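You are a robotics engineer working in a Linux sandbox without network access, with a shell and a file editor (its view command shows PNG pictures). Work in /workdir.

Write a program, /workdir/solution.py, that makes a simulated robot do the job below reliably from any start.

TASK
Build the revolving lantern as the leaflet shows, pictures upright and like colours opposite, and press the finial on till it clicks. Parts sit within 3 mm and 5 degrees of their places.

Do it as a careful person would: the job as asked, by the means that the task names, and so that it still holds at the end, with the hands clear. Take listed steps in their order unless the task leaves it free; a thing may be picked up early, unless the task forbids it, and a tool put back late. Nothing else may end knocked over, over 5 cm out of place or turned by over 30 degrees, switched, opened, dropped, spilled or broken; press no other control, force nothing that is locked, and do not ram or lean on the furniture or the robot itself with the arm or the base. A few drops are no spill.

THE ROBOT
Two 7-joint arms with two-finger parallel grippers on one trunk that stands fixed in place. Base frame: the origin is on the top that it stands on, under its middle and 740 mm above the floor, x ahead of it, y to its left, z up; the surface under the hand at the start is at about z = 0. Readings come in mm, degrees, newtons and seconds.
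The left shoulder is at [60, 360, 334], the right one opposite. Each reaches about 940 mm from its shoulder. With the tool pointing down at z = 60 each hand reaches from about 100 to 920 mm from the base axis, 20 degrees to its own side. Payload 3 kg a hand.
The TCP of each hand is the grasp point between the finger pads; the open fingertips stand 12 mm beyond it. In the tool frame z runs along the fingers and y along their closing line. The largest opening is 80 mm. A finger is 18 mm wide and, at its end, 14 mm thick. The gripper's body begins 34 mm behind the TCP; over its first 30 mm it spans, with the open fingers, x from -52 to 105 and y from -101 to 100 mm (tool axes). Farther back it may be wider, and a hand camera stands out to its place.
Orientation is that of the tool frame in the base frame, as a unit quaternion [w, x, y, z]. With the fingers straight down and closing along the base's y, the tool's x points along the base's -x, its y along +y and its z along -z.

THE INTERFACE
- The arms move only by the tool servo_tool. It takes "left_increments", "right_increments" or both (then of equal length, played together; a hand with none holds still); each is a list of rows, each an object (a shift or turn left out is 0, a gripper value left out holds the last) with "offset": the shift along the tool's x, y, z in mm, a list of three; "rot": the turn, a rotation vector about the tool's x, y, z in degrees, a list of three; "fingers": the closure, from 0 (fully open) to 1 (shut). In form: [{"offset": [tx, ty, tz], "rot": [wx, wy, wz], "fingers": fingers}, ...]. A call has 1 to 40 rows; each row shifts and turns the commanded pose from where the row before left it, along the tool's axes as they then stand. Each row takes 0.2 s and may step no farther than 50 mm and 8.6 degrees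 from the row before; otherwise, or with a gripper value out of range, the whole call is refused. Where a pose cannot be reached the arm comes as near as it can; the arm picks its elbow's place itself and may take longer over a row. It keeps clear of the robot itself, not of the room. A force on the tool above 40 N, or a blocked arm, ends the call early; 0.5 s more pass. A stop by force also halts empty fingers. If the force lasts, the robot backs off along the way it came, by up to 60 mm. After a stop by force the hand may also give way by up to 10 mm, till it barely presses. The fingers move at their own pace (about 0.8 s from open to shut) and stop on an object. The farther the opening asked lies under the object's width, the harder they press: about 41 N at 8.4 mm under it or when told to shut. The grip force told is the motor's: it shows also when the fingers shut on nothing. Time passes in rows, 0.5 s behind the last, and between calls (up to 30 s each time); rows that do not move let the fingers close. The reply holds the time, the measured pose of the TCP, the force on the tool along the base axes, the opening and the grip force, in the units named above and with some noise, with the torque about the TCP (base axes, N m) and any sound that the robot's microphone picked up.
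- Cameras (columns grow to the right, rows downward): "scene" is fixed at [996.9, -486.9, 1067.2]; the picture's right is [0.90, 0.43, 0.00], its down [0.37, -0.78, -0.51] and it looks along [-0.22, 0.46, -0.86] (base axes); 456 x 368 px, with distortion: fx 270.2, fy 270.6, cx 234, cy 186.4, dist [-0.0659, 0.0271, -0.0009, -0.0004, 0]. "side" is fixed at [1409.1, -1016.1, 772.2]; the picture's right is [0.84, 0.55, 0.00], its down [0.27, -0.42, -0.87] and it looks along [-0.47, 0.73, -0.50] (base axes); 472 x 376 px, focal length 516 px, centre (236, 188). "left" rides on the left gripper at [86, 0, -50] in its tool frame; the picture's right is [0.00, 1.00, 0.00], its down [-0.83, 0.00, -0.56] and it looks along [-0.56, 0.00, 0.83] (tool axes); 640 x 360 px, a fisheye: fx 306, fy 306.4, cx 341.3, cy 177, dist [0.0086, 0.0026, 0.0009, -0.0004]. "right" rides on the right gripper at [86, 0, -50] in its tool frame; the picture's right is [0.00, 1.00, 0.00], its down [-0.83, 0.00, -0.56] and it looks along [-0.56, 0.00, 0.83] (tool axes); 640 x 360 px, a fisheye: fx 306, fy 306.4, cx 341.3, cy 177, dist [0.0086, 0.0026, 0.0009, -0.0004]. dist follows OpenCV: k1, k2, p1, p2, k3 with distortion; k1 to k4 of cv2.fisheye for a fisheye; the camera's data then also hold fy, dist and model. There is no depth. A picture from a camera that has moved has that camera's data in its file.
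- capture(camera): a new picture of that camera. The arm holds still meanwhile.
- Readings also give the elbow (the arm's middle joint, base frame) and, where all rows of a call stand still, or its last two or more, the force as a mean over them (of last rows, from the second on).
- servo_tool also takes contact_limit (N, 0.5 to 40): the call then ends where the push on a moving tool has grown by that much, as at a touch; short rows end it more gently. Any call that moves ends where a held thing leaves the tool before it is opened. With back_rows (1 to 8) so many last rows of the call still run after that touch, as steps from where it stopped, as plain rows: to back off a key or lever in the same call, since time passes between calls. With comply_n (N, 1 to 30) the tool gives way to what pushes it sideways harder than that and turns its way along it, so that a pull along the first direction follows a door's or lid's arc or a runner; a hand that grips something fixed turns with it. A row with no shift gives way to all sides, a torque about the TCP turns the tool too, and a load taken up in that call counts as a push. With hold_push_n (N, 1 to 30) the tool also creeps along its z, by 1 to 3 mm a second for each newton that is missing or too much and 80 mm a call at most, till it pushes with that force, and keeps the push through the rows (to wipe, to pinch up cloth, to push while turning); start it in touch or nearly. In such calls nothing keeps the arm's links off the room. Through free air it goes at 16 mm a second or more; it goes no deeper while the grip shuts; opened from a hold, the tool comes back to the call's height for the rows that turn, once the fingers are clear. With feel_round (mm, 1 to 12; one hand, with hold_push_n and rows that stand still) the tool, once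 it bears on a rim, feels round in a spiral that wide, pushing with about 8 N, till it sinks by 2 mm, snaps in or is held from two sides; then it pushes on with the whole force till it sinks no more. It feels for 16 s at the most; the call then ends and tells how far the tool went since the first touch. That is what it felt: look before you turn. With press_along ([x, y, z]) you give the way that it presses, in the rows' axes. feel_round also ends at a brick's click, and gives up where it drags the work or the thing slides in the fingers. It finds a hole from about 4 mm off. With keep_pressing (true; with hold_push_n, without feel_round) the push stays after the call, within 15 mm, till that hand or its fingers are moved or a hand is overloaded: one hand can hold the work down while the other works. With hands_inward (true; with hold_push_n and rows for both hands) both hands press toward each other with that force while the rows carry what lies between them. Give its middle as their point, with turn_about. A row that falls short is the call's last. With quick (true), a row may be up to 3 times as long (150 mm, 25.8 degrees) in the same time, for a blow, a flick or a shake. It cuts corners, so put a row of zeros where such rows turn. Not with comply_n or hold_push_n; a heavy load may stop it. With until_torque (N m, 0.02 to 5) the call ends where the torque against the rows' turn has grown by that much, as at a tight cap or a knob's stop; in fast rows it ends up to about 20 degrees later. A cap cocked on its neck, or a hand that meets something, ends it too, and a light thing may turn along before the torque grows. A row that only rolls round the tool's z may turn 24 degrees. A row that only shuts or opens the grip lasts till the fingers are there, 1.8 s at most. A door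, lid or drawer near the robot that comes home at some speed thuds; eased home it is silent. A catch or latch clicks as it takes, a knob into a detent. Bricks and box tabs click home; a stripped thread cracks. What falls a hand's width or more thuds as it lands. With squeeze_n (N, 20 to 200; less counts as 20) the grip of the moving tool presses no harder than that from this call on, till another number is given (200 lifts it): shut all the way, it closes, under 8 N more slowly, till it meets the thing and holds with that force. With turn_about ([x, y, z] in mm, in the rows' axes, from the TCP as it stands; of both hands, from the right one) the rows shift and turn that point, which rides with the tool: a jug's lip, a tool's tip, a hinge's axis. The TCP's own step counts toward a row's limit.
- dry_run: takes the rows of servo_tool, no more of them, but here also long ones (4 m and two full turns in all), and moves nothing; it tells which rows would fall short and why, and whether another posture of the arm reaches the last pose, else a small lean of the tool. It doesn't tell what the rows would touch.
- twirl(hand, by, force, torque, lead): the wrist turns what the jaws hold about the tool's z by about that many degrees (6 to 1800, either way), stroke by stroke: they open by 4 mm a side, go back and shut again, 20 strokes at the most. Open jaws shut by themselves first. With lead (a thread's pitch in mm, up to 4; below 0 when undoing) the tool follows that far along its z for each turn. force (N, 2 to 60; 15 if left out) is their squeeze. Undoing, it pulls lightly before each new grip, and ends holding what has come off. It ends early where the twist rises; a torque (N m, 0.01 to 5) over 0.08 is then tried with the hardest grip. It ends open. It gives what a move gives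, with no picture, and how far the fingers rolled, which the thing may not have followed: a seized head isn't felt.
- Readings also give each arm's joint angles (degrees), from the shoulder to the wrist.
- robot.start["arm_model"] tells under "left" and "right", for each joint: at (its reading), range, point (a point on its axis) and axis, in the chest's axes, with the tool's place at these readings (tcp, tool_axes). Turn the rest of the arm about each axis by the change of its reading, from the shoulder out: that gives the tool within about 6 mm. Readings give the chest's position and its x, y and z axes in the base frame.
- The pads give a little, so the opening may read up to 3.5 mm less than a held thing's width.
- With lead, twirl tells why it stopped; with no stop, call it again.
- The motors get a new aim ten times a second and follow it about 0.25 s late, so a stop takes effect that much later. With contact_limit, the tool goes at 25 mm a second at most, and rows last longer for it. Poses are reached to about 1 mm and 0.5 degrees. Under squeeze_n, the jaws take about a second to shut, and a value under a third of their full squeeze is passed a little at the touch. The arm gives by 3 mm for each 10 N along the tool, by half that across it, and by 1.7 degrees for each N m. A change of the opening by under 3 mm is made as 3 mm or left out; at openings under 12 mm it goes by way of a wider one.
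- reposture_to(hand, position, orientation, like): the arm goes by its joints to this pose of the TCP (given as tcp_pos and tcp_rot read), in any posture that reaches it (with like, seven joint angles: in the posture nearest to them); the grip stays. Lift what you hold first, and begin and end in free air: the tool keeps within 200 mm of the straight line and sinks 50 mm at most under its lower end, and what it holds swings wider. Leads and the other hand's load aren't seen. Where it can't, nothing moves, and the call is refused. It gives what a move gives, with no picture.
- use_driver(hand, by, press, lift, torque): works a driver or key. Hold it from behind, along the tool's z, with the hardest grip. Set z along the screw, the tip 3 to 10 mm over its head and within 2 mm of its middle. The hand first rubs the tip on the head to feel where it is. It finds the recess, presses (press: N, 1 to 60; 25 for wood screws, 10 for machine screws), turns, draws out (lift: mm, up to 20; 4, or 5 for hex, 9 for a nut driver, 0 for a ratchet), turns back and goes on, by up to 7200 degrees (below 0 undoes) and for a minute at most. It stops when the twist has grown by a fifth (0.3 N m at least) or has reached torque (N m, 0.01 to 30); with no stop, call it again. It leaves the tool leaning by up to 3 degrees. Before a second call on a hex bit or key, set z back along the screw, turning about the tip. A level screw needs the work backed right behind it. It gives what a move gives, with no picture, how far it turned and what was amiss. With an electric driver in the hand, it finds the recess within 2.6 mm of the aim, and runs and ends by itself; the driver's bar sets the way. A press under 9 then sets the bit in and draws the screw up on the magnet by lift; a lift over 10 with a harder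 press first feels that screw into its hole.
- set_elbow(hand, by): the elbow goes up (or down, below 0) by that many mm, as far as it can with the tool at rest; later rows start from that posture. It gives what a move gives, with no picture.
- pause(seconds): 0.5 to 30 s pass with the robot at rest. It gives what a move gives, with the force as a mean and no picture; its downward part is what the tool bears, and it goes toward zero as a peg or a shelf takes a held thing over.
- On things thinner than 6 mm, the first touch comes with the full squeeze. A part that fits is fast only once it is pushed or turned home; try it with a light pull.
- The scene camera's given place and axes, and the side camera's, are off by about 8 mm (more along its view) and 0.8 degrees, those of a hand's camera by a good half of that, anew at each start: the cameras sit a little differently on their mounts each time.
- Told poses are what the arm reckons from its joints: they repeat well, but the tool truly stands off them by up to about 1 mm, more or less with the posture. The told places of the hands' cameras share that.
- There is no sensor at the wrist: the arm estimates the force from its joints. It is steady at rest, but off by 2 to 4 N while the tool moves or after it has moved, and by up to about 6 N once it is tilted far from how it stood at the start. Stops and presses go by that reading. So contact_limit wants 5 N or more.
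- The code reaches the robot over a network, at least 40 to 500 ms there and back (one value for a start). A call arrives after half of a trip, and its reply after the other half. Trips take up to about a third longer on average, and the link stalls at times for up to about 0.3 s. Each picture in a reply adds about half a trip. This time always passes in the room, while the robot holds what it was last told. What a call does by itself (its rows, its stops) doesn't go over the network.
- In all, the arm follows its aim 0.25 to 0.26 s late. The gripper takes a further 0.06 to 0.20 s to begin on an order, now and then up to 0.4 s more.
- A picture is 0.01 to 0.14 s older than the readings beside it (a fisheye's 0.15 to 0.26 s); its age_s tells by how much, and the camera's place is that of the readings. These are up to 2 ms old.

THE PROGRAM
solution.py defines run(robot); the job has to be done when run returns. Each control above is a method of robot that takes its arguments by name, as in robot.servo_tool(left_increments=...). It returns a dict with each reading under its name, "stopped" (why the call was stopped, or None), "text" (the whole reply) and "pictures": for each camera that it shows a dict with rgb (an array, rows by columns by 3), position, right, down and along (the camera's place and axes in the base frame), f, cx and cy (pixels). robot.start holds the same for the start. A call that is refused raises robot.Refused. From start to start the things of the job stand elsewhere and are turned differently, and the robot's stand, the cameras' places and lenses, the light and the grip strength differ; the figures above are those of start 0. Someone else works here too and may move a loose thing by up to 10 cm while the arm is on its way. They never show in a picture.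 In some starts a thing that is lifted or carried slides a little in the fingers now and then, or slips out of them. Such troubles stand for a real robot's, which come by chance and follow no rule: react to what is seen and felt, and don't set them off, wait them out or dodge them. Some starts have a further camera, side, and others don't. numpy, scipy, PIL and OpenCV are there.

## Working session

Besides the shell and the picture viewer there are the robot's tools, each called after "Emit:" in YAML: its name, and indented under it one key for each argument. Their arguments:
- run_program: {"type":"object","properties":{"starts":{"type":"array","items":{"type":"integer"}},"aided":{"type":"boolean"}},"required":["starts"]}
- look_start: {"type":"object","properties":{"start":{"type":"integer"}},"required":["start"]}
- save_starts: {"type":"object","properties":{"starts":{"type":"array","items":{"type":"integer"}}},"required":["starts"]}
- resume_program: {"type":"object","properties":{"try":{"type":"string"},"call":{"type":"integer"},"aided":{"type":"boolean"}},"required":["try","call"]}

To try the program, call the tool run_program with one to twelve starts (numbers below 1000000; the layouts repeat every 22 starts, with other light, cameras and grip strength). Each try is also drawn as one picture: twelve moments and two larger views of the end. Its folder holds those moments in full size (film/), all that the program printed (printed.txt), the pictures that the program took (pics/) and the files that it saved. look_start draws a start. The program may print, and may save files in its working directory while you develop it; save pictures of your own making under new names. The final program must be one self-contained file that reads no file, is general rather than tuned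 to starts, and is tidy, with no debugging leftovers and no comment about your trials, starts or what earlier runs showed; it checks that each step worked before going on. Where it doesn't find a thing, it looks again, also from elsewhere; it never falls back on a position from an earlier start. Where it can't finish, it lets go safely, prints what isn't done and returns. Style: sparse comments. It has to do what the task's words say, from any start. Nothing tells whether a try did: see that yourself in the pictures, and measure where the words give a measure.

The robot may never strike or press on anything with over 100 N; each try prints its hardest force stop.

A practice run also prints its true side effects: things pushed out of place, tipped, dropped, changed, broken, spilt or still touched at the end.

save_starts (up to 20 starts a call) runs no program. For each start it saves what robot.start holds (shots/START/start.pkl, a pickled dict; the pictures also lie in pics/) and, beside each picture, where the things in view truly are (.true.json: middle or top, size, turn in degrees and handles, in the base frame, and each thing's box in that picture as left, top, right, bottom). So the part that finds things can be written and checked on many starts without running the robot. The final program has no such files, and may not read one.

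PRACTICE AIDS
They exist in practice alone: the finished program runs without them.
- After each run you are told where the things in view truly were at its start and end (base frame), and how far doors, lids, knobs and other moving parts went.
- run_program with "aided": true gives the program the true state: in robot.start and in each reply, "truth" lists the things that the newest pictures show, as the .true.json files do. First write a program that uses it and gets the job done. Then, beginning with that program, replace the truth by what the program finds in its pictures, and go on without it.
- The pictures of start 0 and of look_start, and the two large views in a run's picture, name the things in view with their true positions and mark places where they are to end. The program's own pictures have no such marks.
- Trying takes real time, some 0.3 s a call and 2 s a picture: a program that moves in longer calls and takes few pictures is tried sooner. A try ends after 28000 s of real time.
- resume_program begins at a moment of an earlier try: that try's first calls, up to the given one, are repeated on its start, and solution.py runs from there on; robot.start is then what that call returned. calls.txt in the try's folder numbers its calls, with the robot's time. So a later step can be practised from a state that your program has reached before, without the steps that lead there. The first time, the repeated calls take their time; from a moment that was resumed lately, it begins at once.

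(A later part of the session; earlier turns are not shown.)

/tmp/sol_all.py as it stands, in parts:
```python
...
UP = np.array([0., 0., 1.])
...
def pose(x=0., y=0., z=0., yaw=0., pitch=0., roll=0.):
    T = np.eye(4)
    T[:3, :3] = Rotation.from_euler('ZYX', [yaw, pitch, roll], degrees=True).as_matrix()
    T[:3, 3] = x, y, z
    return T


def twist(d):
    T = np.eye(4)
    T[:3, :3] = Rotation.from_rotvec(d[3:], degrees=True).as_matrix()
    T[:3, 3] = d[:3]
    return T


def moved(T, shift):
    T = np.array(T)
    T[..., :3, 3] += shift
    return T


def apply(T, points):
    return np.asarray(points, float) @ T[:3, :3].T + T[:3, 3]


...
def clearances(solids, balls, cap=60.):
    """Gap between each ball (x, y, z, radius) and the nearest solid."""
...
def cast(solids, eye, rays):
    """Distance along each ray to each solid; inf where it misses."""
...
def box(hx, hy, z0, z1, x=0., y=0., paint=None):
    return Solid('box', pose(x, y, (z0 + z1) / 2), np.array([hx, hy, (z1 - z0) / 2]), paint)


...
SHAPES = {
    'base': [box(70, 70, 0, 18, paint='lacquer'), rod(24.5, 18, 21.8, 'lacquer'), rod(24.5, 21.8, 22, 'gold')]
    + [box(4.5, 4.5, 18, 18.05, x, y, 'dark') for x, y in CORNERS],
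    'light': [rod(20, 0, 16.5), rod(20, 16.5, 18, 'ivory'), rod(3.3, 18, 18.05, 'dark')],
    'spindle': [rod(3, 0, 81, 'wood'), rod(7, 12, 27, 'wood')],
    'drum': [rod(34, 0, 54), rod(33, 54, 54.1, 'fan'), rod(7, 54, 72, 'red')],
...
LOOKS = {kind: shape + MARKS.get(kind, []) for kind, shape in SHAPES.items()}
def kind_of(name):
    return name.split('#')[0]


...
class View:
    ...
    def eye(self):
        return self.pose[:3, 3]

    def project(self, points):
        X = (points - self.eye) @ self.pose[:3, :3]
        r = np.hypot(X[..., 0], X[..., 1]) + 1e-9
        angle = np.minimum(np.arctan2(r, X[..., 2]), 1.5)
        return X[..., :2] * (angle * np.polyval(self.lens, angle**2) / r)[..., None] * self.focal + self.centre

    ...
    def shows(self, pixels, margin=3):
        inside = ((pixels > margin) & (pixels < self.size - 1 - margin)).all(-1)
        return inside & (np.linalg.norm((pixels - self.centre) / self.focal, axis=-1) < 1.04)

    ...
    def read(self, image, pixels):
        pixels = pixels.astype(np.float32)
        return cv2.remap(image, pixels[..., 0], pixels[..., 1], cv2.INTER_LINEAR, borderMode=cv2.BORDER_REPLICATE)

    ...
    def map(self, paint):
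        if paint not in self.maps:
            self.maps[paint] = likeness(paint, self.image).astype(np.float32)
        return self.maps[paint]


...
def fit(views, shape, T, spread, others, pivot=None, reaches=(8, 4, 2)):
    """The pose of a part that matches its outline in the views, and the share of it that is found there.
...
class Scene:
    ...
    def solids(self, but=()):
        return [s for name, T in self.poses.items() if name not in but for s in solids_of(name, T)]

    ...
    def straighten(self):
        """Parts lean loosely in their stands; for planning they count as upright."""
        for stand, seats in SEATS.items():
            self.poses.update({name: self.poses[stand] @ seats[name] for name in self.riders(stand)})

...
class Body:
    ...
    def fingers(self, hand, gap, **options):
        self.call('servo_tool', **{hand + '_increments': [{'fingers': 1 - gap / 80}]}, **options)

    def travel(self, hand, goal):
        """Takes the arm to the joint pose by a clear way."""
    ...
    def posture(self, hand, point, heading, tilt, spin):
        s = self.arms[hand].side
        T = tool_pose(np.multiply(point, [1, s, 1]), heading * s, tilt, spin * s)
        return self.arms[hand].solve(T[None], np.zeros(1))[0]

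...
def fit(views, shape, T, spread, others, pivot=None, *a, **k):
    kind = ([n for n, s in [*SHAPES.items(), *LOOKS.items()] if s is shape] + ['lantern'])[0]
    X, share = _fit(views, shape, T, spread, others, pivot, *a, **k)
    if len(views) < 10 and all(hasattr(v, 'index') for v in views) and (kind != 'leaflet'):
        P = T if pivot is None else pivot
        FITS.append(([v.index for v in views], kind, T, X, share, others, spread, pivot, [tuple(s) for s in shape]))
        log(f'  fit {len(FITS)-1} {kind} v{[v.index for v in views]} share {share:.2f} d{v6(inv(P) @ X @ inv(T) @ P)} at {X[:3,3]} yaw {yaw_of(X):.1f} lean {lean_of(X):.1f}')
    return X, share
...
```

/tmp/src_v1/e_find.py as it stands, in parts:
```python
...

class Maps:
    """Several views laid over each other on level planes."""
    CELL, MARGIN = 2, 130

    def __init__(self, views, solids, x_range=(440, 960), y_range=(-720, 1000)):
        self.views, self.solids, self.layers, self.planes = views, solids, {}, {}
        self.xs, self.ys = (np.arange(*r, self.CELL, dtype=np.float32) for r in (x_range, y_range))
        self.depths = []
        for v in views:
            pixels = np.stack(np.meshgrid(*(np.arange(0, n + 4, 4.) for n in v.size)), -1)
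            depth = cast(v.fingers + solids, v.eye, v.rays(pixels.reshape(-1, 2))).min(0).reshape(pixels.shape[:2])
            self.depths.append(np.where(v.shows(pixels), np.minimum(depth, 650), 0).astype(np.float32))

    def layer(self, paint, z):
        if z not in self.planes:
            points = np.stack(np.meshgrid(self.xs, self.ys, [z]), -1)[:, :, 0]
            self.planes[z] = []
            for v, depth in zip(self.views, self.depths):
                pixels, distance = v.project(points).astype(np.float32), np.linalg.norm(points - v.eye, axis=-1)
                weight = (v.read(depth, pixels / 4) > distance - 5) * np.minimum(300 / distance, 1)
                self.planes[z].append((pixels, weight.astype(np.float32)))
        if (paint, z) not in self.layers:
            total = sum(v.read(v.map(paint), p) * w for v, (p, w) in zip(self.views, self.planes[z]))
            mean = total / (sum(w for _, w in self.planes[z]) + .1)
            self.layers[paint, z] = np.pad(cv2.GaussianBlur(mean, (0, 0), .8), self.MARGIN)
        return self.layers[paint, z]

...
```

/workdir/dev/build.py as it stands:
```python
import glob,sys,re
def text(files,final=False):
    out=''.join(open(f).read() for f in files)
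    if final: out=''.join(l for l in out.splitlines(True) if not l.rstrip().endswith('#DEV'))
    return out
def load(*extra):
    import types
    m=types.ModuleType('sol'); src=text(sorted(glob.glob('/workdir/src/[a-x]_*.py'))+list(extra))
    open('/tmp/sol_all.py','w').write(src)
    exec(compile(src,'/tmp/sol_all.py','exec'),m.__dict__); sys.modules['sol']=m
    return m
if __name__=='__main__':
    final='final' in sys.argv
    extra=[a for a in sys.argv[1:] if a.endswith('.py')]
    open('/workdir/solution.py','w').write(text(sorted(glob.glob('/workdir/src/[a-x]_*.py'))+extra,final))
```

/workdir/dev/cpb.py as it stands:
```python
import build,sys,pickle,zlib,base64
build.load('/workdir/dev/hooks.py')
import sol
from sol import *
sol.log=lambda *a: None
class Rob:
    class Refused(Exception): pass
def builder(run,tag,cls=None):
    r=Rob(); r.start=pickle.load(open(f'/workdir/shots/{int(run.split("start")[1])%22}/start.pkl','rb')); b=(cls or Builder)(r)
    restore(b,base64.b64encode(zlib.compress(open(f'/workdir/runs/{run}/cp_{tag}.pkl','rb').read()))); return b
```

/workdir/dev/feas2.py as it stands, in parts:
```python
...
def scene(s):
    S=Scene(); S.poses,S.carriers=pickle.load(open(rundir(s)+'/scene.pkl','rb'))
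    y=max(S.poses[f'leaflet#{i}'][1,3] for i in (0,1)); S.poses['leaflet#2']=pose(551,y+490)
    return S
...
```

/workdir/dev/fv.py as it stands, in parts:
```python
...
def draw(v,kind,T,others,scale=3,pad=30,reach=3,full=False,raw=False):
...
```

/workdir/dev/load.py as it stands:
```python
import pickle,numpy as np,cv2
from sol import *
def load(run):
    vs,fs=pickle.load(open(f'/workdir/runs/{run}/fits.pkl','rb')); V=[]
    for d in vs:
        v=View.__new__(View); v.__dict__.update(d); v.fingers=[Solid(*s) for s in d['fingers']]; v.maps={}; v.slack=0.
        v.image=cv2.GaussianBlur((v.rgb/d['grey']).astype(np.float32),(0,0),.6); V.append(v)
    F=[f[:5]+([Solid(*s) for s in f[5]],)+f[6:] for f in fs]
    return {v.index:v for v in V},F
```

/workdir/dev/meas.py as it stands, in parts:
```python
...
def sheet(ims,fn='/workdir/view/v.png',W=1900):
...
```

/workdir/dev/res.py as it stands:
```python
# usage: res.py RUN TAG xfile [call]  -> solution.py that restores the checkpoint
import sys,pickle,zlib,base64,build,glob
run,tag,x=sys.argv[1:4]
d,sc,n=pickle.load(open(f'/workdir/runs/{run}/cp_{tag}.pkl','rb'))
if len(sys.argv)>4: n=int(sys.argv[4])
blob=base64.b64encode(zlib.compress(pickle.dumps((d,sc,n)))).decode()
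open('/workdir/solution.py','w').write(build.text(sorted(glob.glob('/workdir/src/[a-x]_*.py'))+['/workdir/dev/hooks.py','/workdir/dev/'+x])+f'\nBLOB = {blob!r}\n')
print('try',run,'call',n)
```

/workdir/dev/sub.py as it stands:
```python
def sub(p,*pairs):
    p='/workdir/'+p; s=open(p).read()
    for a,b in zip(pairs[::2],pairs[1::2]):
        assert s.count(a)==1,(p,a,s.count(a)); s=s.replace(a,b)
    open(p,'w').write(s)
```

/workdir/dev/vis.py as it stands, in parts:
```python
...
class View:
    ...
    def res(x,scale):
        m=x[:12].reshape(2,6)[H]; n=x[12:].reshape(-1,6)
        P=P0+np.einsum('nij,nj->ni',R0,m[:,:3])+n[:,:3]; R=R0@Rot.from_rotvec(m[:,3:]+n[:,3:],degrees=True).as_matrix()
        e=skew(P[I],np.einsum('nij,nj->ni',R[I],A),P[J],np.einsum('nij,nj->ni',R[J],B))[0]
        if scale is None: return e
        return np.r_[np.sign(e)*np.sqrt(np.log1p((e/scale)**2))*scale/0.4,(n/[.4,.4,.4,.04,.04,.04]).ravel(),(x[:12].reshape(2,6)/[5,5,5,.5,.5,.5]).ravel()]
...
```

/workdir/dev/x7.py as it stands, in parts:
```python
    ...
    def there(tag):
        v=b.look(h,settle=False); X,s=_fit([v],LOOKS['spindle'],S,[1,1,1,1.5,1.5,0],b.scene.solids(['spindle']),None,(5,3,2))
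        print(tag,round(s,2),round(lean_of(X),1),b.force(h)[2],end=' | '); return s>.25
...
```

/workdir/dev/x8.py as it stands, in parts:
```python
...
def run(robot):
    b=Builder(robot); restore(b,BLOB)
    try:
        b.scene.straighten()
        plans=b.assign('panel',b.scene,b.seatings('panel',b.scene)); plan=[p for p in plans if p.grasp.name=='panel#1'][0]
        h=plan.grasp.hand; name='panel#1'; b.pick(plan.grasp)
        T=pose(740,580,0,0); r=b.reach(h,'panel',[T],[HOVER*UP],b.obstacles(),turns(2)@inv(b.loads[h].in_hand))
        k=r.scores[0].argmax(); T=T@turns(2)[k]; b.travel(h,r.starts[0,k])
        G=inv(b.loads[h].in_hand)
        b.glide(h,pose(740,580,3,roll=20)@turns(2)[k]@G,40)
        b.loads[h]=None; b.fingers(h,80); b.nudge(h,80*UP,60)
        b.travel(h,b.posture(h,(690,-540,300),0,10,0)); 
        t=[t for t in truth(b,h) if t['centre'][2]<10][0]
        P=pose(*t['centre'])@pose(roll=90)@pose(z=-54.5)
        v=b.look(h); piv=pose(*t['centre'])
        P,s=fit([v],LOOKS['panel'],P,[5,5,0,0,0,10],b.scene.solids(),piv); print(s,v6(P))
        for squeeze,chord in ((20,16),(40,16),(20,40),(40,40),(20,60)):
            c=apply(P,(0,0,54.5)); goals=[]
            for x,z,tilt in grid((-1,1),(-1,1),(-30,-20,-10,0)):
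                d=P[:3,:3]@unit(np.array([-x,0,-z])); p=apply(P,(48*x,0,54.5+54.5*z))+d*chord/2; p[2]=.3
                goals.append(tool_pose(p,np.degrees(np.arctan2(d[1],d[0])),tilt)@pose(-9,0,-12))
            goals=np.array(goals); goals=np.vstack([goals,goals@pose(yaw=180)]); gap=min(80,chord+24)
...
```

View /workdir/runs/053_start46/film.png

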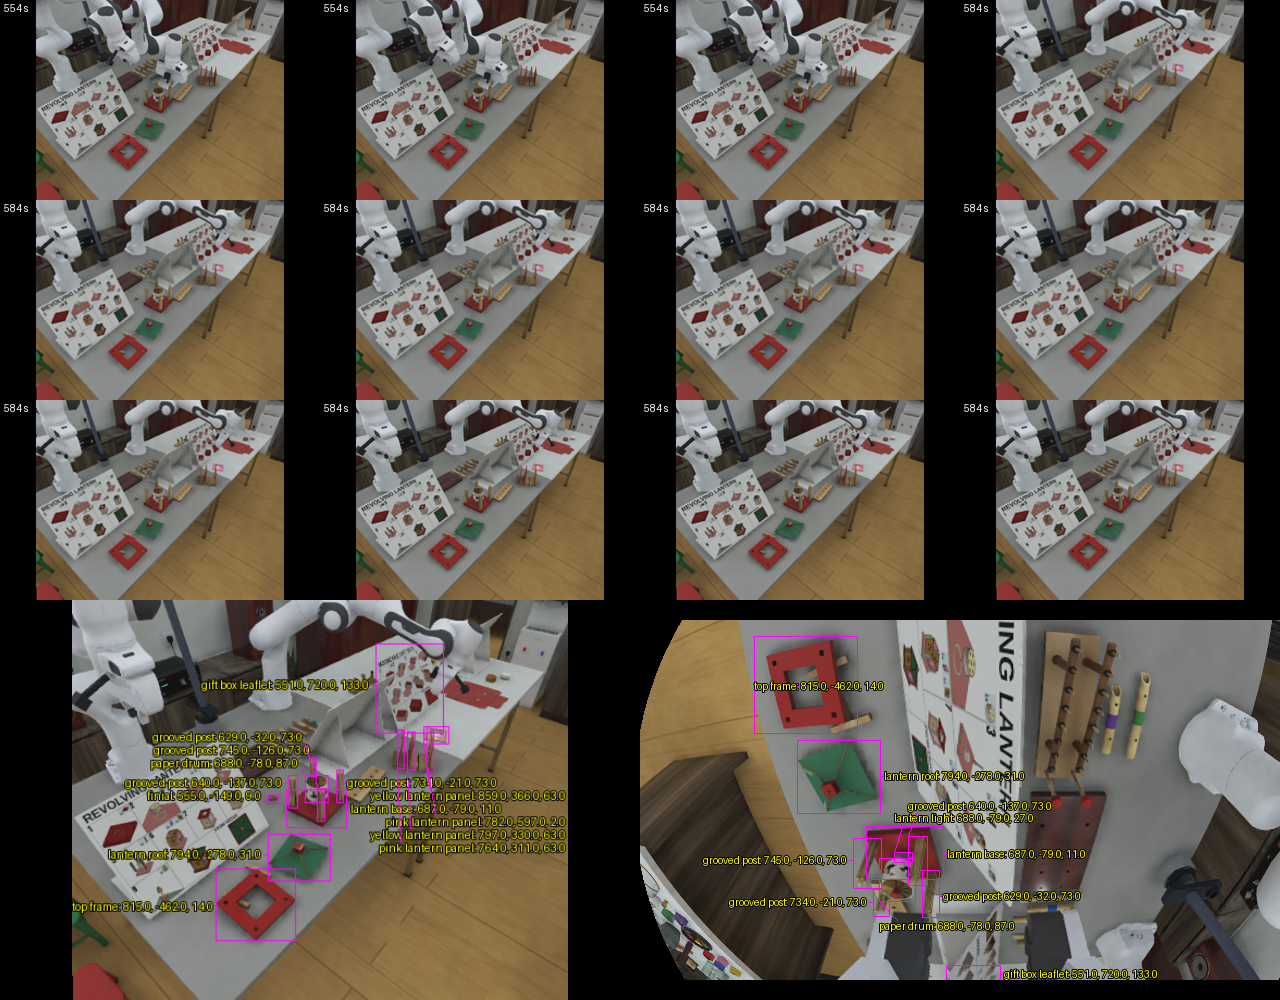

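```bash
cd /workdir/dev; python - <<'E'
s=open('x8.py').read()
a=s.index("        b.scene.straighten()"); b=s.index("        b.travel(h,b.posture")
s=s[:a]+"        h='left'; del b.scene.poses['panel#1'], b.scene.carriers['panel#1']; b.scene.poses['leaflet#2']=pose(551,720); b.fingers(h,80)\n"+s[b:]
s=s.replace("P=pose(*t['centre'])@pose(roll=90)","P=pose(*t['centre'],t['yaw'])@pose(roll=90)").replace('(690,-540,300),0,10,0','(730,-560,300),0,10,0')
open('x8.py','w').write(s)
E
python res.py 048_start46 post0 x8.py 358; tail -2 ../runs/053_start46/calls.txt
```

```text
try 048_start46 call 358
357 582.4 s reposture_to
358 583.9 s reposture_to
```

Emit:
resume_program:
  try: "053_start46"
  call: 358
  aided: true

```text
start 46: the program ran to its end; ended at 586 s after 1 calls; force stops 0; side effects: none; picture: runs/054_start46/film.png
truly, at the start (base frame, mm): lantern base middle [687.0, -79.0, 11.0], turned 96.0 degrees; lantern light middle [847.0, -47.0, 9.0], turned -130.0 degrees; spindle middle [728.0, 48.0, 47.0], turned 98.0 degrees; paper drum middle [868.0, 45.0, 36.0], turned -163.0 degrees; grooved post middle [723.0, 87.0, 73.0], turned 98.0 degrees; grooved post middle [717.0, 127.0, 73.0], turned 98.0 degrees; grooved post middle [712.0, 167.0, 73.0], turned 98.0 degrees; grooved post middle [707.0, 206.0, 73.0], turned 98.0 degrees; yellow lantern panel middle [859.0, 366.0, 63.0], turned 120.0 degrees; pink lantern panel middle [830.0, 349.0, 63.0], turned 120.0 degrees; yellow lantern panel middle [797.0, 330.0, 63.0], turned 120.0 degrees; pink lantern panel middle [765.0, 311.0, 63.0], turned 120.0 degrees; top frame middle [815.0, -462.0, 14.0], turned 92.0 degrees; lantern roof middle [794.0, -278.0, 31.0], turned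 14.0 degrees; finial middle [812.0, -167.0, 9.0], turned 159.0 degrees; xylophone leaflet middle [559.0, 280.0, 133.0], turned -90.0 degrees
truly, at the end (base frame, mm): lantern base middle [687.0, -79.0, 11.0], turned 96.0 degrees; lantern light middle [688.0, -79.0, 27.0], turned -107.0 degrees; paper drum middle [688.0, -78.0, 87.0], turned 172.0 degrees; grooved post middle [745.0, -126.0, 73.0], turned 96.0 degrees; grooved post middle [734.0, -21.0, 73.0], turned -175.0 degrees; grooved post middle [640.0, -137.0, 73.0], turned 96.0 degrees; grooved post middle [629.0, -32.0, 73.0], turned 96.0 degrees; yellow lantern panel middle [859.0, 366.0, 63.0], turned 120.0 degrees; pink lantern panel middle [740.0, 641.0, 2.0], turned 0.0 degrees; yellow lantern panel middle [797.0, 330.0, 63.0], turned 120.0 degrees; pink lantern panel middle [764.0, 311.0, 63.0], turned 120.0 degrees; top frame middle [815.0, -462.0, 14.0], turned 92.0 degrees; lantern roof middle [794.0, -278.0, 31.0], turned 14.0 degrees; finial middle [555.0, -149.0, 9.0], turned 9.0 degrees; gift box leaflet middle [551.0, 720.0, 133.0], turned 90.0 degrees; slotted panel stand middle [811.0, 338.0, 13.0], turned 120.0 degrees
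Traceback (most recent call last):
  File "solution.py", line 1960, in run
    b.travel(h,b.posture(h,(730,-560,300),0,10,0));
    ~~~~~~~~^^^^^^^^^^^^^^^^^^^^^^^^^^^^^^^^^^^^^^
  File "solution.py", line 1054, in travel
    legs = route(arm, self.joints(hand), goal, balls, solids, margin)
  File "solution.py", line 952, in route
    if clear(start, goal):
       ~~~~~^^^^^^^^^^^^^
  File "solution.py", line 943, in clear
    q = np.linspace(a, b, int(np.abs(a - b).max() / .03) + 6)
                          ~~~^^^^^^^^^^^^^^^^^^^^^^^^^^^
ValueError: cannot convert float NaN to integer
```

```bash
cd /workdir/dev; python - <<'E'
from cpb import *
b=builder('048_start46','post0')
for a in (((730,-560,300),0,10,0),((730,-560,300),-20,10,0),((730,-560,300),0,0,90),((730,-560,300),0,10,30)): print(b.posture('left',*a))
E
sed -i 's/(730,-560,300),0,10,0/(730,-560,300),0,0,90/g' x8.py; python res.py 048_start46 post0 x8.py 358
```

```text
[nan nan nan nan nan nan nan]
[ 0.29  0.4  -0.   -1.66  0.01  2.23  3.07]
[ 0.29  0.5  -0.   -1.45  0.    1.95  1.86]
[ 0.3   0.4  -0.   -1.65 -0.06  2.21  2.95]
try 048_start46 call 358
```

Emit:
resume_program:
  try: "053_start46"
  call: 358
  aided: true

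```text
start 46: the program ran to its end; ended at 718 s after 93 calls; force stops 0; side effects: none; picture: runs/055_start46/film.png
truly, at the start (base frame, mm): lantern base middle [687.0, -79.0, 11.0], turned 96.0 degrees; lantern light middle [847.0, -47.0, 9.0], turned -130.0 degrees; spindle middle [728.0, 48.0, 47.0], turned 98.0 degrees; paper drum middle [868.0, 45.0, 36.0], turned -163.0 degrees; grooved post middle [723.0, 87.0, 73.0], turned 98.0 degrees; grooved post middle [717.0, 127.0, 73.0], turned 98.0 degrees; grooved post middle [712.0, 167.0, 73.0], turned 98.0 degrees; grooved post middle [707.0, 206.0, 73.0], turned 98.0 degrees; yellow lantern panel middle [859.0, 366.0, 63.0], turned 120.0 degrees; pink lantern panel middle [830.0, 349.0, 63.0], turned 120.0 degrees; yellow lantern panel middle [797.0, 330.0, 63.0], turned 120.0 degrees; pink lantern panel middle [765.0, 311.0, 63.0], turned 120.0 degrees; top frame middle [815.0, -462.0, 14.0], turned 92.0 degrees; lantern roof middle [794.0, -278.0, 31.0], turned 14.0 degrees; finial middle [812.0, -167.0, 9.0], turned 159.0 degrees; xylophone leaflet middle [559.0, 280.0, 133.0], turned -90.0 degrees
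truly, at the end (base frame, mm): lantern base middle [687.0, -79.0, 11.0], turned 96.0 degrees; lantern light middle [688.0, -79.0, 27.0], turned -107.0 degrees; paper drum middle [688.0, -78.0, 87.0], turned 172.0 degrees; grooved post middle [745.0, -126.0, 73.0], turned 96.0 degrees; grooved post middle [734.0, -21.0, 73.0], turned -175.0 degrees; grooved post middle [640.0, -137.0, 73.0], turned 96.0 degrees; grooved post middle [629.0, -32.0, 73.0], turned 96.0 degrees; yellow lantern panel middle [859.0, 366.0, 63.0], turned 120.0 degrees; pink lantern panel middle [672.0, 665.0, 2.0], turned -1.0 degrees; yellow lantern panel middle [797.0, 330.0, 63.0], turned 120.0 degrees; pink lantern panel middle [764.0, 311.0, 63.0], turned 120.0 degrees; top frame middle [815.0, -462.0, 14.0], turned 92.0 degrees; lantern roof middle [794.0, -278.0, 31.0], turned 14.0 degrees; finial middle [555.0, -149.0, 9.0], turned 9.0 degrees; gift box leaflet middle [531.0, 720.0, 133.0], turned 89.0 degrees; lantern leaflet middle [545.0, -458.0, 133.0], turned 91.0 degrees
0.8725670261139219 [739.91 695.46   2.    90.    -0.35  -0.35]
corner 13 0.98 [784.5 588.7  14.7]
[784.6 588.5  14.8] [1.4 0.7 1.4]
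20 16 0.0 0.0 0.0 [([733.0, 647.0, 2.0], 90)]
0.9 [732.73 702.12   2.    90.    -0.42  -0.42]
corner 13 0.98 [777.1 595.3  14.7]
[777.6 595.   14.8] [3.4 0.  1.2]
40 16 0.0 0.0 0.0 [([725.0, 656.0, 2.0], 90)]
0.88 [725.43 711.05   2.    90.    -0.84  -0.84]
corner 13 0.98 [760.5 612.4  14.7]
[760.  612.1  14.8] [0.1 1.7 2.3]
20 40 0.0 0.0 0.0 [([709.0, 672.0, 2.0], 90)]
0.94 [709.79 726.58   2.    90.    -0.95  -0.95]
corner 13 0.98 [744.7 627.9  14.7]
[744.7 628.1  14.7] [0.7 3.1 2.3]
40 40 0.0 0.0 0.0 [([693.0, 687.0, 2.0], 90)]
0.0 [694.15 741.49   2.    90.    -0.95  -0.95]
corner 27 0.96 [727.  725.9  12.3]
[727.3 725.7  12.5] [ 3.   2.3 -1.3]
20 60 0.0 0.0 0.0 [([672.0, 665.0, 2.0], 90)]
0.81 [665.62 719.48   2.    90.    -0.73  -0.73]
```

```bash
cd /workdir/dev; for r in 048_start67 048_start77 048_start59; do echo $r; n=$(grep -n "slipped out" ../runs/$r/log.txt | head -1 | cut -d: -f1); sed -n "$n,\$p" ../runs/$r/log.txt | grep -E "view|TROUBLE" | head -9 | tr '\n' ' '; echo; grep "^==" ../runs/$r/log.txt | tail -1; done; sed -n 1,12p meas.py | head -30; grep -n "def sheet" -A14 meas.py
```

```text
048_start67
TROUBLE the panel slipped out of the fingers   view 85 left   view 86 left   view 87 left   view 88 right   view 89 right   view 90 left   view 91 left 
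== post0 call 320 t 468.8
048_start77
TROUBLE the post slipped out of the fingers   view 73 left   view 74 left   view 75 left   view 76 left   view 77 left   view 78 right   view 79 left   view 80 right 
== post1 call 453 t 663.0
048_start59
TROUBLE the finial slipped out of the fingers   view 13 right   view 14 right   view 15 right   view 16 right   view 17 right   view 18 left   view 19 left   view 20 right 
== light0 call 138 t 223.5
from vis import *
import os
def cal(run):
    V=load(run); fn=f'/workdir/runs/{run}/M.pkl'
    if os.path.exists(fn): M=pickle.load(open(fn,'rb'))
    else: M=calibrate(V); pickle.dump(M,open(fn,'wb'))
    for v in V: v.mount(M[v.hand])
    return V
def ortho(v,o,ex,ey,xr,yr,res,step=10,gam=1):
    xs=np.arange(xr[0],xr[1],1/res); ys=np.arange(yr[1],yr[0],-1/res)
    P=np.array(o,float)+xs[None,:,None]*np.array(ex,float)+ys[:,None,None]*np.array(ey,float)
    uv=v.project(P).astype(np.float32)
25:def sheet(ims,fn='/workdir/view/v.png',W=1900):
26-    rows=[[]];w=0
27-    for im in ims:
28-        if w+im.shape[1]>W and rows[-1]: rows.append([]);w=0
29-        rows[-1].append(im);w+=im.shape[1]
30-    Wm=max(sum(i.shape[1] for i in r) for r in rows); out=[]
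31-    for r in rows:
32-        h=max(i.shape[0] for i in r); a=np.zeros((h,Wm,3),np.uint8);x=0
33-        for i in r: a[:i.shape[0],x:x+i.shape[1]]=i;x+=i.shape[1]
34-        out.append(a)
35-    cv2.imwrite(fn,np.vstack(out))
```

```bash
cd /workdir/dev; python fv.py 048_start67 x.83 v85 v86 v87 v88 v89 v90; cp ../view/v.png ../view/a.png;  python fv.py 048_start77 x.83 v73 v74 v75 v76 v77 v78
```

```text
(no output)
```

View /workdir/view/a.png

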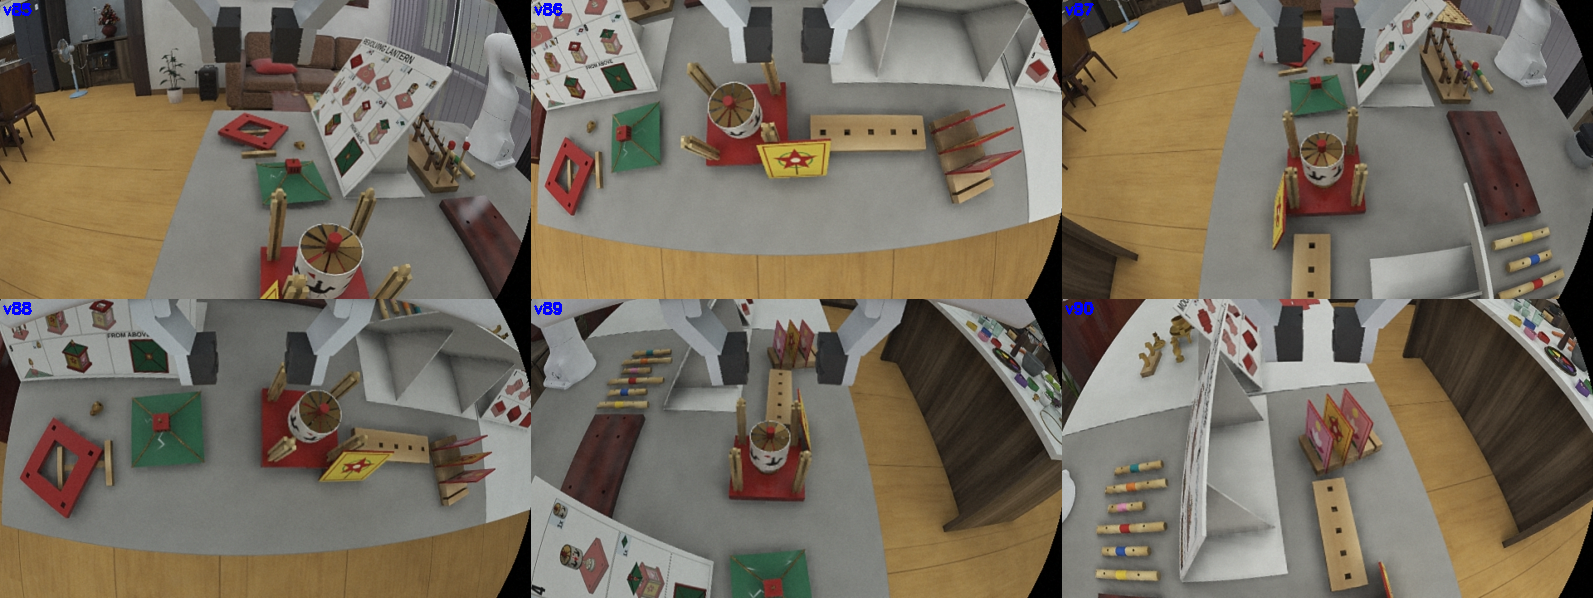

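View /workdir/view/v.png

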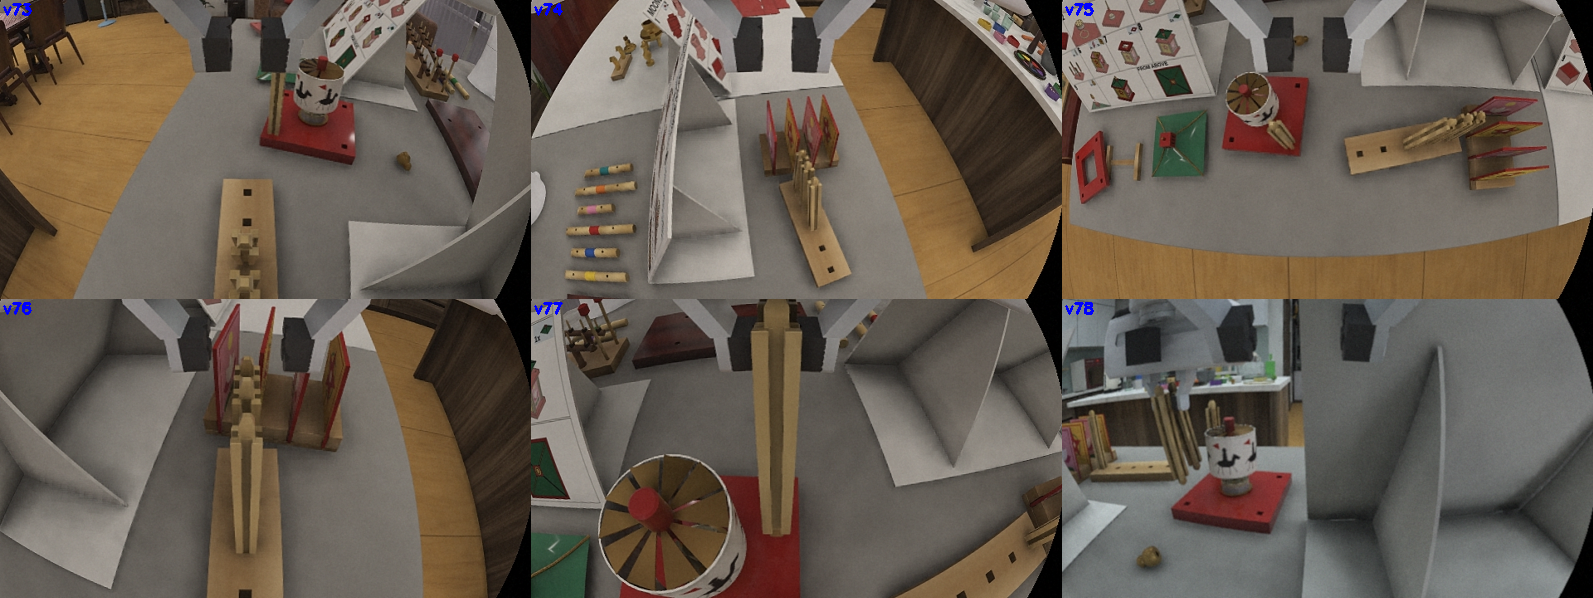

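```bash
cd /workdir/dev; python - <<'E'
from sub import sub
sub('src/e_find.py',
'''    def layer(self, paint, z):
        if z not in self.planes:
            points = np.stack(np.meshgrid(self.xs, self.ys, [z]), -1)[:, :, 0]
            self.planes[z] = []
            for v, depth in zip(self.views, self.depths):
                pixels, distance = v.project(points).astype(np.float32), np.linalg.norm(points - v.eye, axis=-1)
                weight = (v.read(depth, pixels / 4) > distance - 5) * np.minimum(300 / distance, 1)
                self.planes[z].append((pixels, weight.astype(np.float32)))
''',
'''    def plane(self, z):
        """For each view, where it shows the cells at a height, and how much it counts there."""
        points = np.stack(np.meshgrid(self.xs, self.ys, [z]), -1)[:, :, 0]
        for v, depth in zip(self.views, self.depths):
            pixels, distance = v.project(points).astype(np.float32), np.linalg.norm(points - v.eye, axis=-1)
            weight = (v.read(depth, pixels / 4) > distance - 5) * np.minimum(300 / distance, 1)
            yield pixels, weight.astype(np.float32)

    def layer(self, paint, z):
        if z not in self.planes:
            self.planes[z] = list(self.plane(z))
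''')
s=open('/workdir/src/e_find.py').read()
s+='''
    def unexplained(self, paint, z):
        """How surely the cells at a height hold a paint; seen against a known thing it proves little."""
        total = weights = 0
        for v, depth, (pixels, weight) in zip(self.views, self.depths, self.plane(z)):
            like = v.read(v.map(paint), pixels)
            weight = weight * (1 - .8 * like * (v.read(depth, pixels / 4) < 650))
            total, weights = total + like * weight, weights + weight
        return (total / (weights + .15))**2

    def find_fallen(self, kind, count=8):
        """The best poses for a part at any slant, as (score, pose): random ones are bred to fill its paint."""
        space = np.stack([self.unexplained(TINTS[kind], z) for z in range(0, 180, self.CELL)], -1).swapaxes(0, 1)
        corner, random = np.array([self.xs[0], self.ys[0], 0]) - self.CELL, np.random.default_rng(0)
        space, middle = np.pad(space, 1), middle_of(kind)
        points = middle + random.uniform(-85, 85, (200000, 3))
        gaps = clearances([s for s in SHAPES[kind] if s.paint], np.c_[points, np.zeros(len(points))])
        probes = np.vstack([points[np.argsort(gaps)[:max(40, (gaps < 0).sum())]][random.permutation(40)],
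                            points[(gaps > 7) & (gaps < 10)][:40]]) - middle
        weights = np.repeat([1, -.8], 40) / 40

        def scores(R, t):
            cells = np.rint((probes @ R.as_matrix().transpose(0, 2, 1) + t[:, None] - corner) / self.CELL).astype(int)
            return space[tuple(np.clip(cells, 0, np.array(space.shape) - 1).T)].T @ weights

        odds = space.ravel().astype(float)**2 + 1e-9
        t = corner + self.CELL * np.c_[np.unravel_index(random.choice(odds.size, 40000, p=odds / odds.sum()), space.shape)]
        R = Rotation.from_quat(random.normal(size=(len(t), 4)))
        best = np.argsort(-scores(R, t))[:200]
        R, t = R[best], t[best]
        for spread in np.geomspace(8, .7, 16):
            each, jitter = np.repeat(np.arange(len(t)), 30), random.normal(0, spread, (len(t) * 30, 6))
            jitter[::30] = 0
            R, t = Rotation.from_rotvec(1.3 * jitter[:, 3:], degrees=True) * R[each], t[each] + jitter[:, :3]
            values = scores(R, t).reshape(-1, 30)
            best = 30 * np.arange(len(values)) + values.argmax(1)
            R, t = R[best], t[best]
        found = []
        for k in np.argsort(-values.max(1)):
            T = twist(np.r_[t[k], R[k].as_rotvec(degrees=True)]) @ moved(np.eye(4), -middle)
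            found.append((values[k].max(), T))
        return found[:count]
'''
s=s.replace('''class Maps:''','''TINTS = {'light': 'cream', 'spindle': 'wood', 'drum': 'fan', 'post': 'wood', 'panel': 'print', 'frame': 'red',
         'roof': 'green', 'finial': 'wood'}


def middle_of(kind):
    return UP * max(s.pose[2, 3] + s.half[2] for s in SHAPES[kind]) / 2


class Maps:''')
open('/workdir/src/e_find.py','w').write(s)
E
cat > t51.py <<'E'
from cpb import *
from load import load
from fv import draw
from meas import sheet
import time
run,tag,name=sys.argv[1:4]; near=eval(sys.argv[4]); V,F=load(run); views=[V[int(a)] for a in sys.argv[5:]]
b=builder(run,tag); sc=b.scene; kind=kind_of(name)
t=time.time(); others=sc.solids([name])
maps=Maps(views,others+b.clutter+[box(500,1500,-50,0,1430)],(max(near[0]-200,480),min(near[0]+200,960)),(near[1]-200,near[1]+200))
found=maps.find_fallen(kind,12); print(time.time()-t); res=[]
for s,T in found:
    c=middle_of(kind); X,sh=fit(views,LOOKS[kind],T,[4,4,4,5,5,5],others,moved(T,T[:3,:3]@c)); res.append((sh,X))
    print(round(s,2),apply(T,c).round(),T[:3,2].round(2),'->',round(sh,2),apply(X,c).round(1),X[:3,2].round(2),X[:3,1].round(2))
print(time.time()-t)
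X=max(res,key=lambda r:r[0])[1]
sheet([draw(v,kind,X,others,3) for v in views],W=1600)
E
python t51.py 048_start67 post0 panel#0 "(803,66)" 85 86 87 88; cp ../view/v.png ../view/a.png; python t51.py 048_start77 post3 post#1 "(768,233)" 73 74 75
```

```text
3.1062495708465576
0.65 [800. 102.  50.] [-0.27 -0.14  0.95] -> 0.52 [799.9 101.   51.8] [-0.33 -0.01  0.94] [-0.94 -0.02 -0.33]
0.62 [799. 104.  51.] [-0.34  0.02  0.94] -> 0.51 [800.  101.1  52.1] [-0.33 -0.    0.94] [-0.94 -0.02 -0.33]
0.62 [798. 105.  52.] [-0.28  0.06  0.96] -> 0.5 [800.  101.1  52.2] [-0.33 -0.    0.95] [-0.94 -0.02 -0.33]
0.61 [795.  99.  49.] [ 0.28  0.3  -0.91] -> 0.74 [800.1 100.7  51.7] [ 0.33  0.01 -0.95] [0.95 0.01 0.33]
0.61 [793. 103.  56.] [ 0.23 -0.04 -0.97] -> 0.72 [800.1 101.   52.1] [ 0.32  0.   -0.95] [0.95 0.01 0.32]
0.61 [792. 104.  58.] [ 0.27 -0.02 -0.96] -> 0.71 [800.1 101.   52.1] [ 0.32  0.   -0.95] [0.95 0.01 0.32]
0.6 [799. 105.  46.] [-0.34 -0.11  0.94] -> 0.51 [800.  101.   51.3] [-0.33 -0.01  0.94] [-0.94 -0.02 -0.33]
0.59 [793. 101.  58.] [ 0.29 -0.05 -0.96] -> 0.72 [800.  101.   52.3] [ 0.32  0.   -0.95] [0.95 0.01 0.32]
0.59 [798. 101.  50.] [ 0.26 -0.05 -0.96] -> 0.73 [800.1 101.   51.8] [ 0.32  0.   -0.95] [-0.95 -0.02 -0.32]
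0.59 [797. 105.  51.] [ 0.08 -0.91 -0.4 ] -> 0.27 [798.7  97.7  51.4] [ 0.03 -0.99 -0.16] [-0.93  0.03 -0.36]
0.59 [797. 106.  47.] [ 0.02 -0.92 -0.38] -> 0.29 [797.2 100.1  47.1] [-0.   -0.97 -0.25] [-0.94  0.09 -0.34]
0.58 [797. 106.  49.] [ 0.02 -0.92 -0.4 ] -> 0.26 [797.4  99.9  48. ] [ 0.01 -0.97 -0.24] [-0.94  0.07 -0.33]
4.484539031982422
2.476773262023926
0.74 [952. 206. 177.] [-0.12 -0.99  0.01] -> 0.04 [951.8 206.1 177.2] [-0.1  -0.99  0.05] [ 0.14 -0.06 -0.99]
0.72 [954. 209. 177.] [-0.05  1.    0.  ] -> 0.04 [952.4 209.  177.3] [-0.05  1.   -0.02] [-1.   -0.04  0.06]
0.72 [952. 198. 174.] [-0.12 -0.99 -0.08] -> 0.03 [952.9 197.3 175.4] [-0.09 -0.99 -0.06] [-0.01  0.06 -1.  ]
0.71 [586.  91. 156.] [-0.23 -0.86 -0.46] -> 0.39 [589.2  90.7 152. ] [-0.31 -0.84 -0.44] [ 0.67 -0.52  0.53]
0.7 [955. 233. 174.] [-0.04 -1.   -0.04] -> 0.03 [954.6 234.1 174.4] [-0.03 -1.   -0.05] [-0.19  0.06 -0.98]
0.7 [951.  82. 168.] [ 0.04  1.   -0.07] -> 0.03 [951.5  81.4 168.5] [ 0.03  1.   -0.09] [-0.98  0.05  0.17]
0.7 [909. 153. 176.] [-0.01  1.   -0.02] -> 0.14 [916.8 152.2 176.4] [-0.  1.  0.] [-0.1   0.   -0.99]
0.7 [932. 233. 177.] [ 0.55  0.84 -0.02] -> 0.02 [932.  231.4 176.8] [ 0.55  0.83 -0.05] [-0.07 -0.01 -1.  ]
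0.7 [910. 135. 175.] [ 0.02  1.   -0.04] -> 0.13 [917.1 137.1 175.8] [-0.    1.    0.01] [-0.13  0.01 -0.99]
0.7 [591. 102. 158.] [0.5  0.73 0.46] -> 0.25 [586.  106.  159.1] [0.54 0.67 0.51] [ 0.84 -0.39 -0.37]
0.7 [953. 176. 169.] [ 0.08  0.99 -0.11] -> 0.03 [954.6 175.  171.7] [ 0.08  0.99 -0.12] [-0.94  0.11  0.33]
0.7 [588.  92. 153.] [-0.39 -0.82 -0.42] -> 0.32 [589.7  91.1 151.4] [-0.32 -0.84 -0.44] [ 0.87 -0.44  0.22]
3.167754650115967
```

```bash
cd /workdir/dev; python - <<'E'
from sub import sub
sub('src/e_find.py',
'''        self.depths = []
        for v in views:
            pixels = np.stack(np.meshgrid(*(np.arange(0, n + 4, 4.) for n in v.size)), -1)
            depth = cast(v.fingers + solids, v.eye, v.rays(pixels.reshape(-1, 2))).min(0).reshape(pixels.shape[:2])
            self.depths.append(np.where(v.shows(pixels), np.minimum(depth, 650), 0).astype(np.float32))
''','''        self.depths, self.bare = [], []
        for v in views:
            pixels = np.stack(np.meshgrid(*(np.arange(0, n + 4, 4.) for n in v.size)), -1)
            rays = v.rays(pixels)
            depth = cast(v.fingers + solids, v.eye, rays.reshape(-1, 3)).min(0).reshape(pixels.shape[:2])
            self.depths.append(np.where(v.shows(pixels), np.minimum(depth, 650), 0).astype(np.float32))
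            ahead = v.eye[0] - v.eye[2] * rays[..., 0] / np.minimum(rays[..., 2], -.01)
            self.bare.append(cv2.erode((np.isinf(depth) & (ahead > 480) & (ahead < 930)).astype(np.float32), None))
''',
'''        """How surely the cells at a height hold a paint; seen against a known thing it proves little."""
        total = weights = 0
        for v, depth, (pixels, weight) in zip(self.views, self.depths, self.plane(z)):
            like = v.read(v.map(paint), pixels)
            weight = weight * (1 - .8 * like * (v.read(depth, pixels / 4) < 650))
            total, weights = total + like * weight, weights + weight
        return (total / (weights + .15))**2
''','''        """How surely the cells at a height hold a paint; it proves most where the bare table should show."""
        total = weights = 0
        for v, bare, (pixels, weight) in zip(self.views, self.bare, self.plane(z)):
            like = v.read(v.map(paint), pixels)
            weight = weight * (1 - .7 * like * (1 - v.read(bare, pixels / 4)))
            total, weights = total + like * weight, weights + weight
        return (total / (weights + .6 + z / 200))**2
''')
E
sed -i 's/+\[box(500,1500,-50,0,1430)\]//' t51.py
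python t51.py 048_start67 post0 panel#0 "(803,66)" 85 86 87 88 | head -8; python t51.py 048_start77 post3 post#1 "(768,233)" 73 74 75
```

```text
2.853447437286377
0.35 [793. 106.  51.] [ 0.31 -0.12 -0.94] -> 0.73 [800.1 101.   51.8] [ 0.32  0.   -0.95] [0.95 0.01 0.32]
0.34 [794. 106.  49.] [ 0.3  -0.13 -0.94] -> 0.71 [800.1 100.9  51.6] [ 0.32  0.   -0.95] [0.95 0.01 0.32]
0.34 [795.  99.  49.] [ 0.3   0.32 -0.9 ] -> 0.7 [800.1 100.6  51.6] [ 0.33  0.01 -0.95] [0.95 0.01 0.33]
0.34 [794.  99.  49.] [ 0.33  0.29 -0.9 ] -> 0.72 [800.1 100.7  51.7] [ 0.33  0.01 -0.95] [0.95 0.01 0.33]
0.33 [794.  97.  50.] [ 0.29  0.38 -0.88] -> 0.71 [800.1 100.5  51.6] [ 0.33  0.01 -0.95] [0.95 0.01 0.33]
0.33 [798. 116.  38.] [-0.21 -0.95  0.23] -> 0.14 [797.9 112.1  40.6] [-0.18 -0.94  0.3 ] [ 0.97 -0.11  0.22]
0.32 [800. 120.  39.] [-0.25 -0.95  0.2 ] -> 0.1 [799.4 119.2  39.4] [-0.22 -0.93  0.3 ] [ 0.97 -0.17  0.19]
2.4693074226379395
0.25 [955. 283.   1.] [ 0.08  1.   -0.01] -> 0.27 [957.  280.9   1.7] [ 0.    1.   -0.01] [0.89 0.   0.46]
0.25 [953. 285.   1.] [0.04 1.   0.01] -> 0.29 [956.1 281.8   3.5] [ 0.  1. -0.] [ 0.93 -0.    0.38]
0.25 [951. 287.   0.] [-0.01 -1.   -0.01] -> 0.3 [956.9 288.8   5.3] [ 0.01 -1.   -0.01] [-0.99 -0.01  0.14]
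0.25 [951. 271.   1.] [-0.03 -1.    0.02] -> 0.33 [956.7 275.2   5.6] [ 0.   -1.   -0.01] [-0.99 -0.    0.1 ]
0.25 [954. 286.   1.] [-0.03 -1.    0.01] -> 0.32 [956.  288.5   6.2] [ 0.01 -1.   -0.01] [-1.   -0.01 -0.04]
0.25 [954. 218.   1.] [ 0.07 -1.   -0.  ] -> 0.33 [955.1 213.9   6.3] [ 0.01 -1.   -0.  ] [-0.25 -0.    0.97]
0.25 [951. 286.   1.] [-0.03 -1.    0.01] -> 0.31 [956.6 288.3   5.9] [ 0.01 -1.   -0.01] [-1.   -0.01  0.09]
0.25 [956. 278.   1.] [-0.04 -1.    0.  ] -> 0.35 [954.8 277.8   6.6] [-0. -1.  0.] [-0.97  0.   -0.25]
0.25 [954. 231.   0.] [-0.01 -1.   -0.  ] -> 0.32 [956.2 231.2   5.9] [ 0.01 -1.   -0.01] [-1.   -0.01 -0.06]
0.25 [954. 225.   1.] [ 0.06 -1.    0.01] -> 0.36 [955.3 222.1   5.8] [ 0.01 -1.   -0.01] [-0.27 -0.01  0.96]
0.25 [953. 256.   1.] [0.08 1.   0.  ] -> 0.3 [956.1 253.    3.6] [ 0.  1. -0.] [0.92 0.   0.38]
0.25 [952. 229.   1.] [0.02 1.   0.02] -> 0.36 [955.3 227.5   5.7] [-0.01  1.    0.  ] [0.96 0.   0.29]
3.263462781906128
```

```bash
cd /workdir/dev; python - <<'E'
from sub import sub
sub('src/e_find.py',
'''            self.bare.append(cv2.erode((np.isinf(depth) & (ahead > 480) & (ahead < 930)).astype(np.float32), None))
''','''            proof = np.where(np.isfinite(depth), .35, (ahead > 480) & (ahead < 930))
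            self.proofs.append(cv2.erode(proof.astype(np.float32), None))
''','self.depths, self.bare = [], []','self.depths, self.proofs = [], []',
'for v, bare, (pixels, weight) in zip(self.views, self.bare, self.plane(z)):','for v, proof, (pixels, weight) in zip(self.views, self.proofs, self.plane(z)):',
'(1 - .7 * like * (1 - v.read(bare, pixels / 4)))','(1 - like * (1 - v.read(proof, pixels / 4)))')
E
python t51.py 048_start77 post3 post#1 "(768,233)" 73 74 75
```

```text
3.891097068786621
0.29 [746. 222.  15.] [-0.08  1.   -0.01] -> 1.0 [747.5 223.3  13. ] [-0.15  0.99 -0.01] [ 0.99  0.15 -0.06]
0.29 [799. 186.  15.] [-0.09  1.   -0.01] -> 0.76 [794.4 194.8  14.1] [-0.16  0.99  0.01] [0.39 0.05 0.92]
0.29 [744. 220.  15.] [-0.15  0.99 -0.  ] -> 0.98 [747.9 219.1  13.1] [-0.16  0.99 -0.01] [ 0.98  0.15 -0.11]
0.29 [752. 182.  15.] [ 0.24 -0.97  0.01] -> 0.86 [753.6 192.3  11.4] [ 0.16 -0.99  0.03] [-0.14  0.    0.99]
0.29 [749. 204.  14.] [-0.09  1.   -0.  ] -> 0.98 [750.  205.9  12.8] [-0.16  0.99 -0.  ] [ 0.98  0.16 -0.09]
0.29 [797. 202.  15.] [-0.27  0.96  0.02] -> 1.0 [794.4 202.9  14.2] [-0.16  0.99  0.01] [ 0.05 -0.01  1.  ]
0.29 [749. 193.  15.] [-0.12  0.99 -0.01] -> 1.0 [752.  194.   13.1] [-0.16  0.99 -0.02] [ 0.98  0.16 -0.09]
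0.29 [751. 181.  15.] [ 0.17 -0.99 -0.  ] -> 0.71 [754.7 183.9   9.6] [ 0.14 -0.99  0.03] [-0.35 -0.02  0.94]
0.29 [795. 227.  15.] [-0.17  0.99 -0.  ] -> 1.0 [790.4 226.5  14.4] [-0.16  0.99 -0.  ] [0.11 0.02 0.99]
0.28 [747. 220.  15.] [-0.05  1.   -0.01] -> 0.89 [749.8 220.4  12.4] [-0.15  0.99  0.03] [0.96 0.13 0.26]
0.28 [798. 191.  15.] [ 0.14 -0.99  0.01] -> 0.75 [795.7 195.3  13.1] [ 0.16 -0.99 -0.03] [-0.98 -0.16  0.09]
0.28 [749. 191.  14.] [-0.11  0.99 -0.01] -> 0.87 [752.1 192.9  14.5] [-0.15  0.99 -0.01] [ 0.97  0.15 -0.19]
5.312256097793579
```

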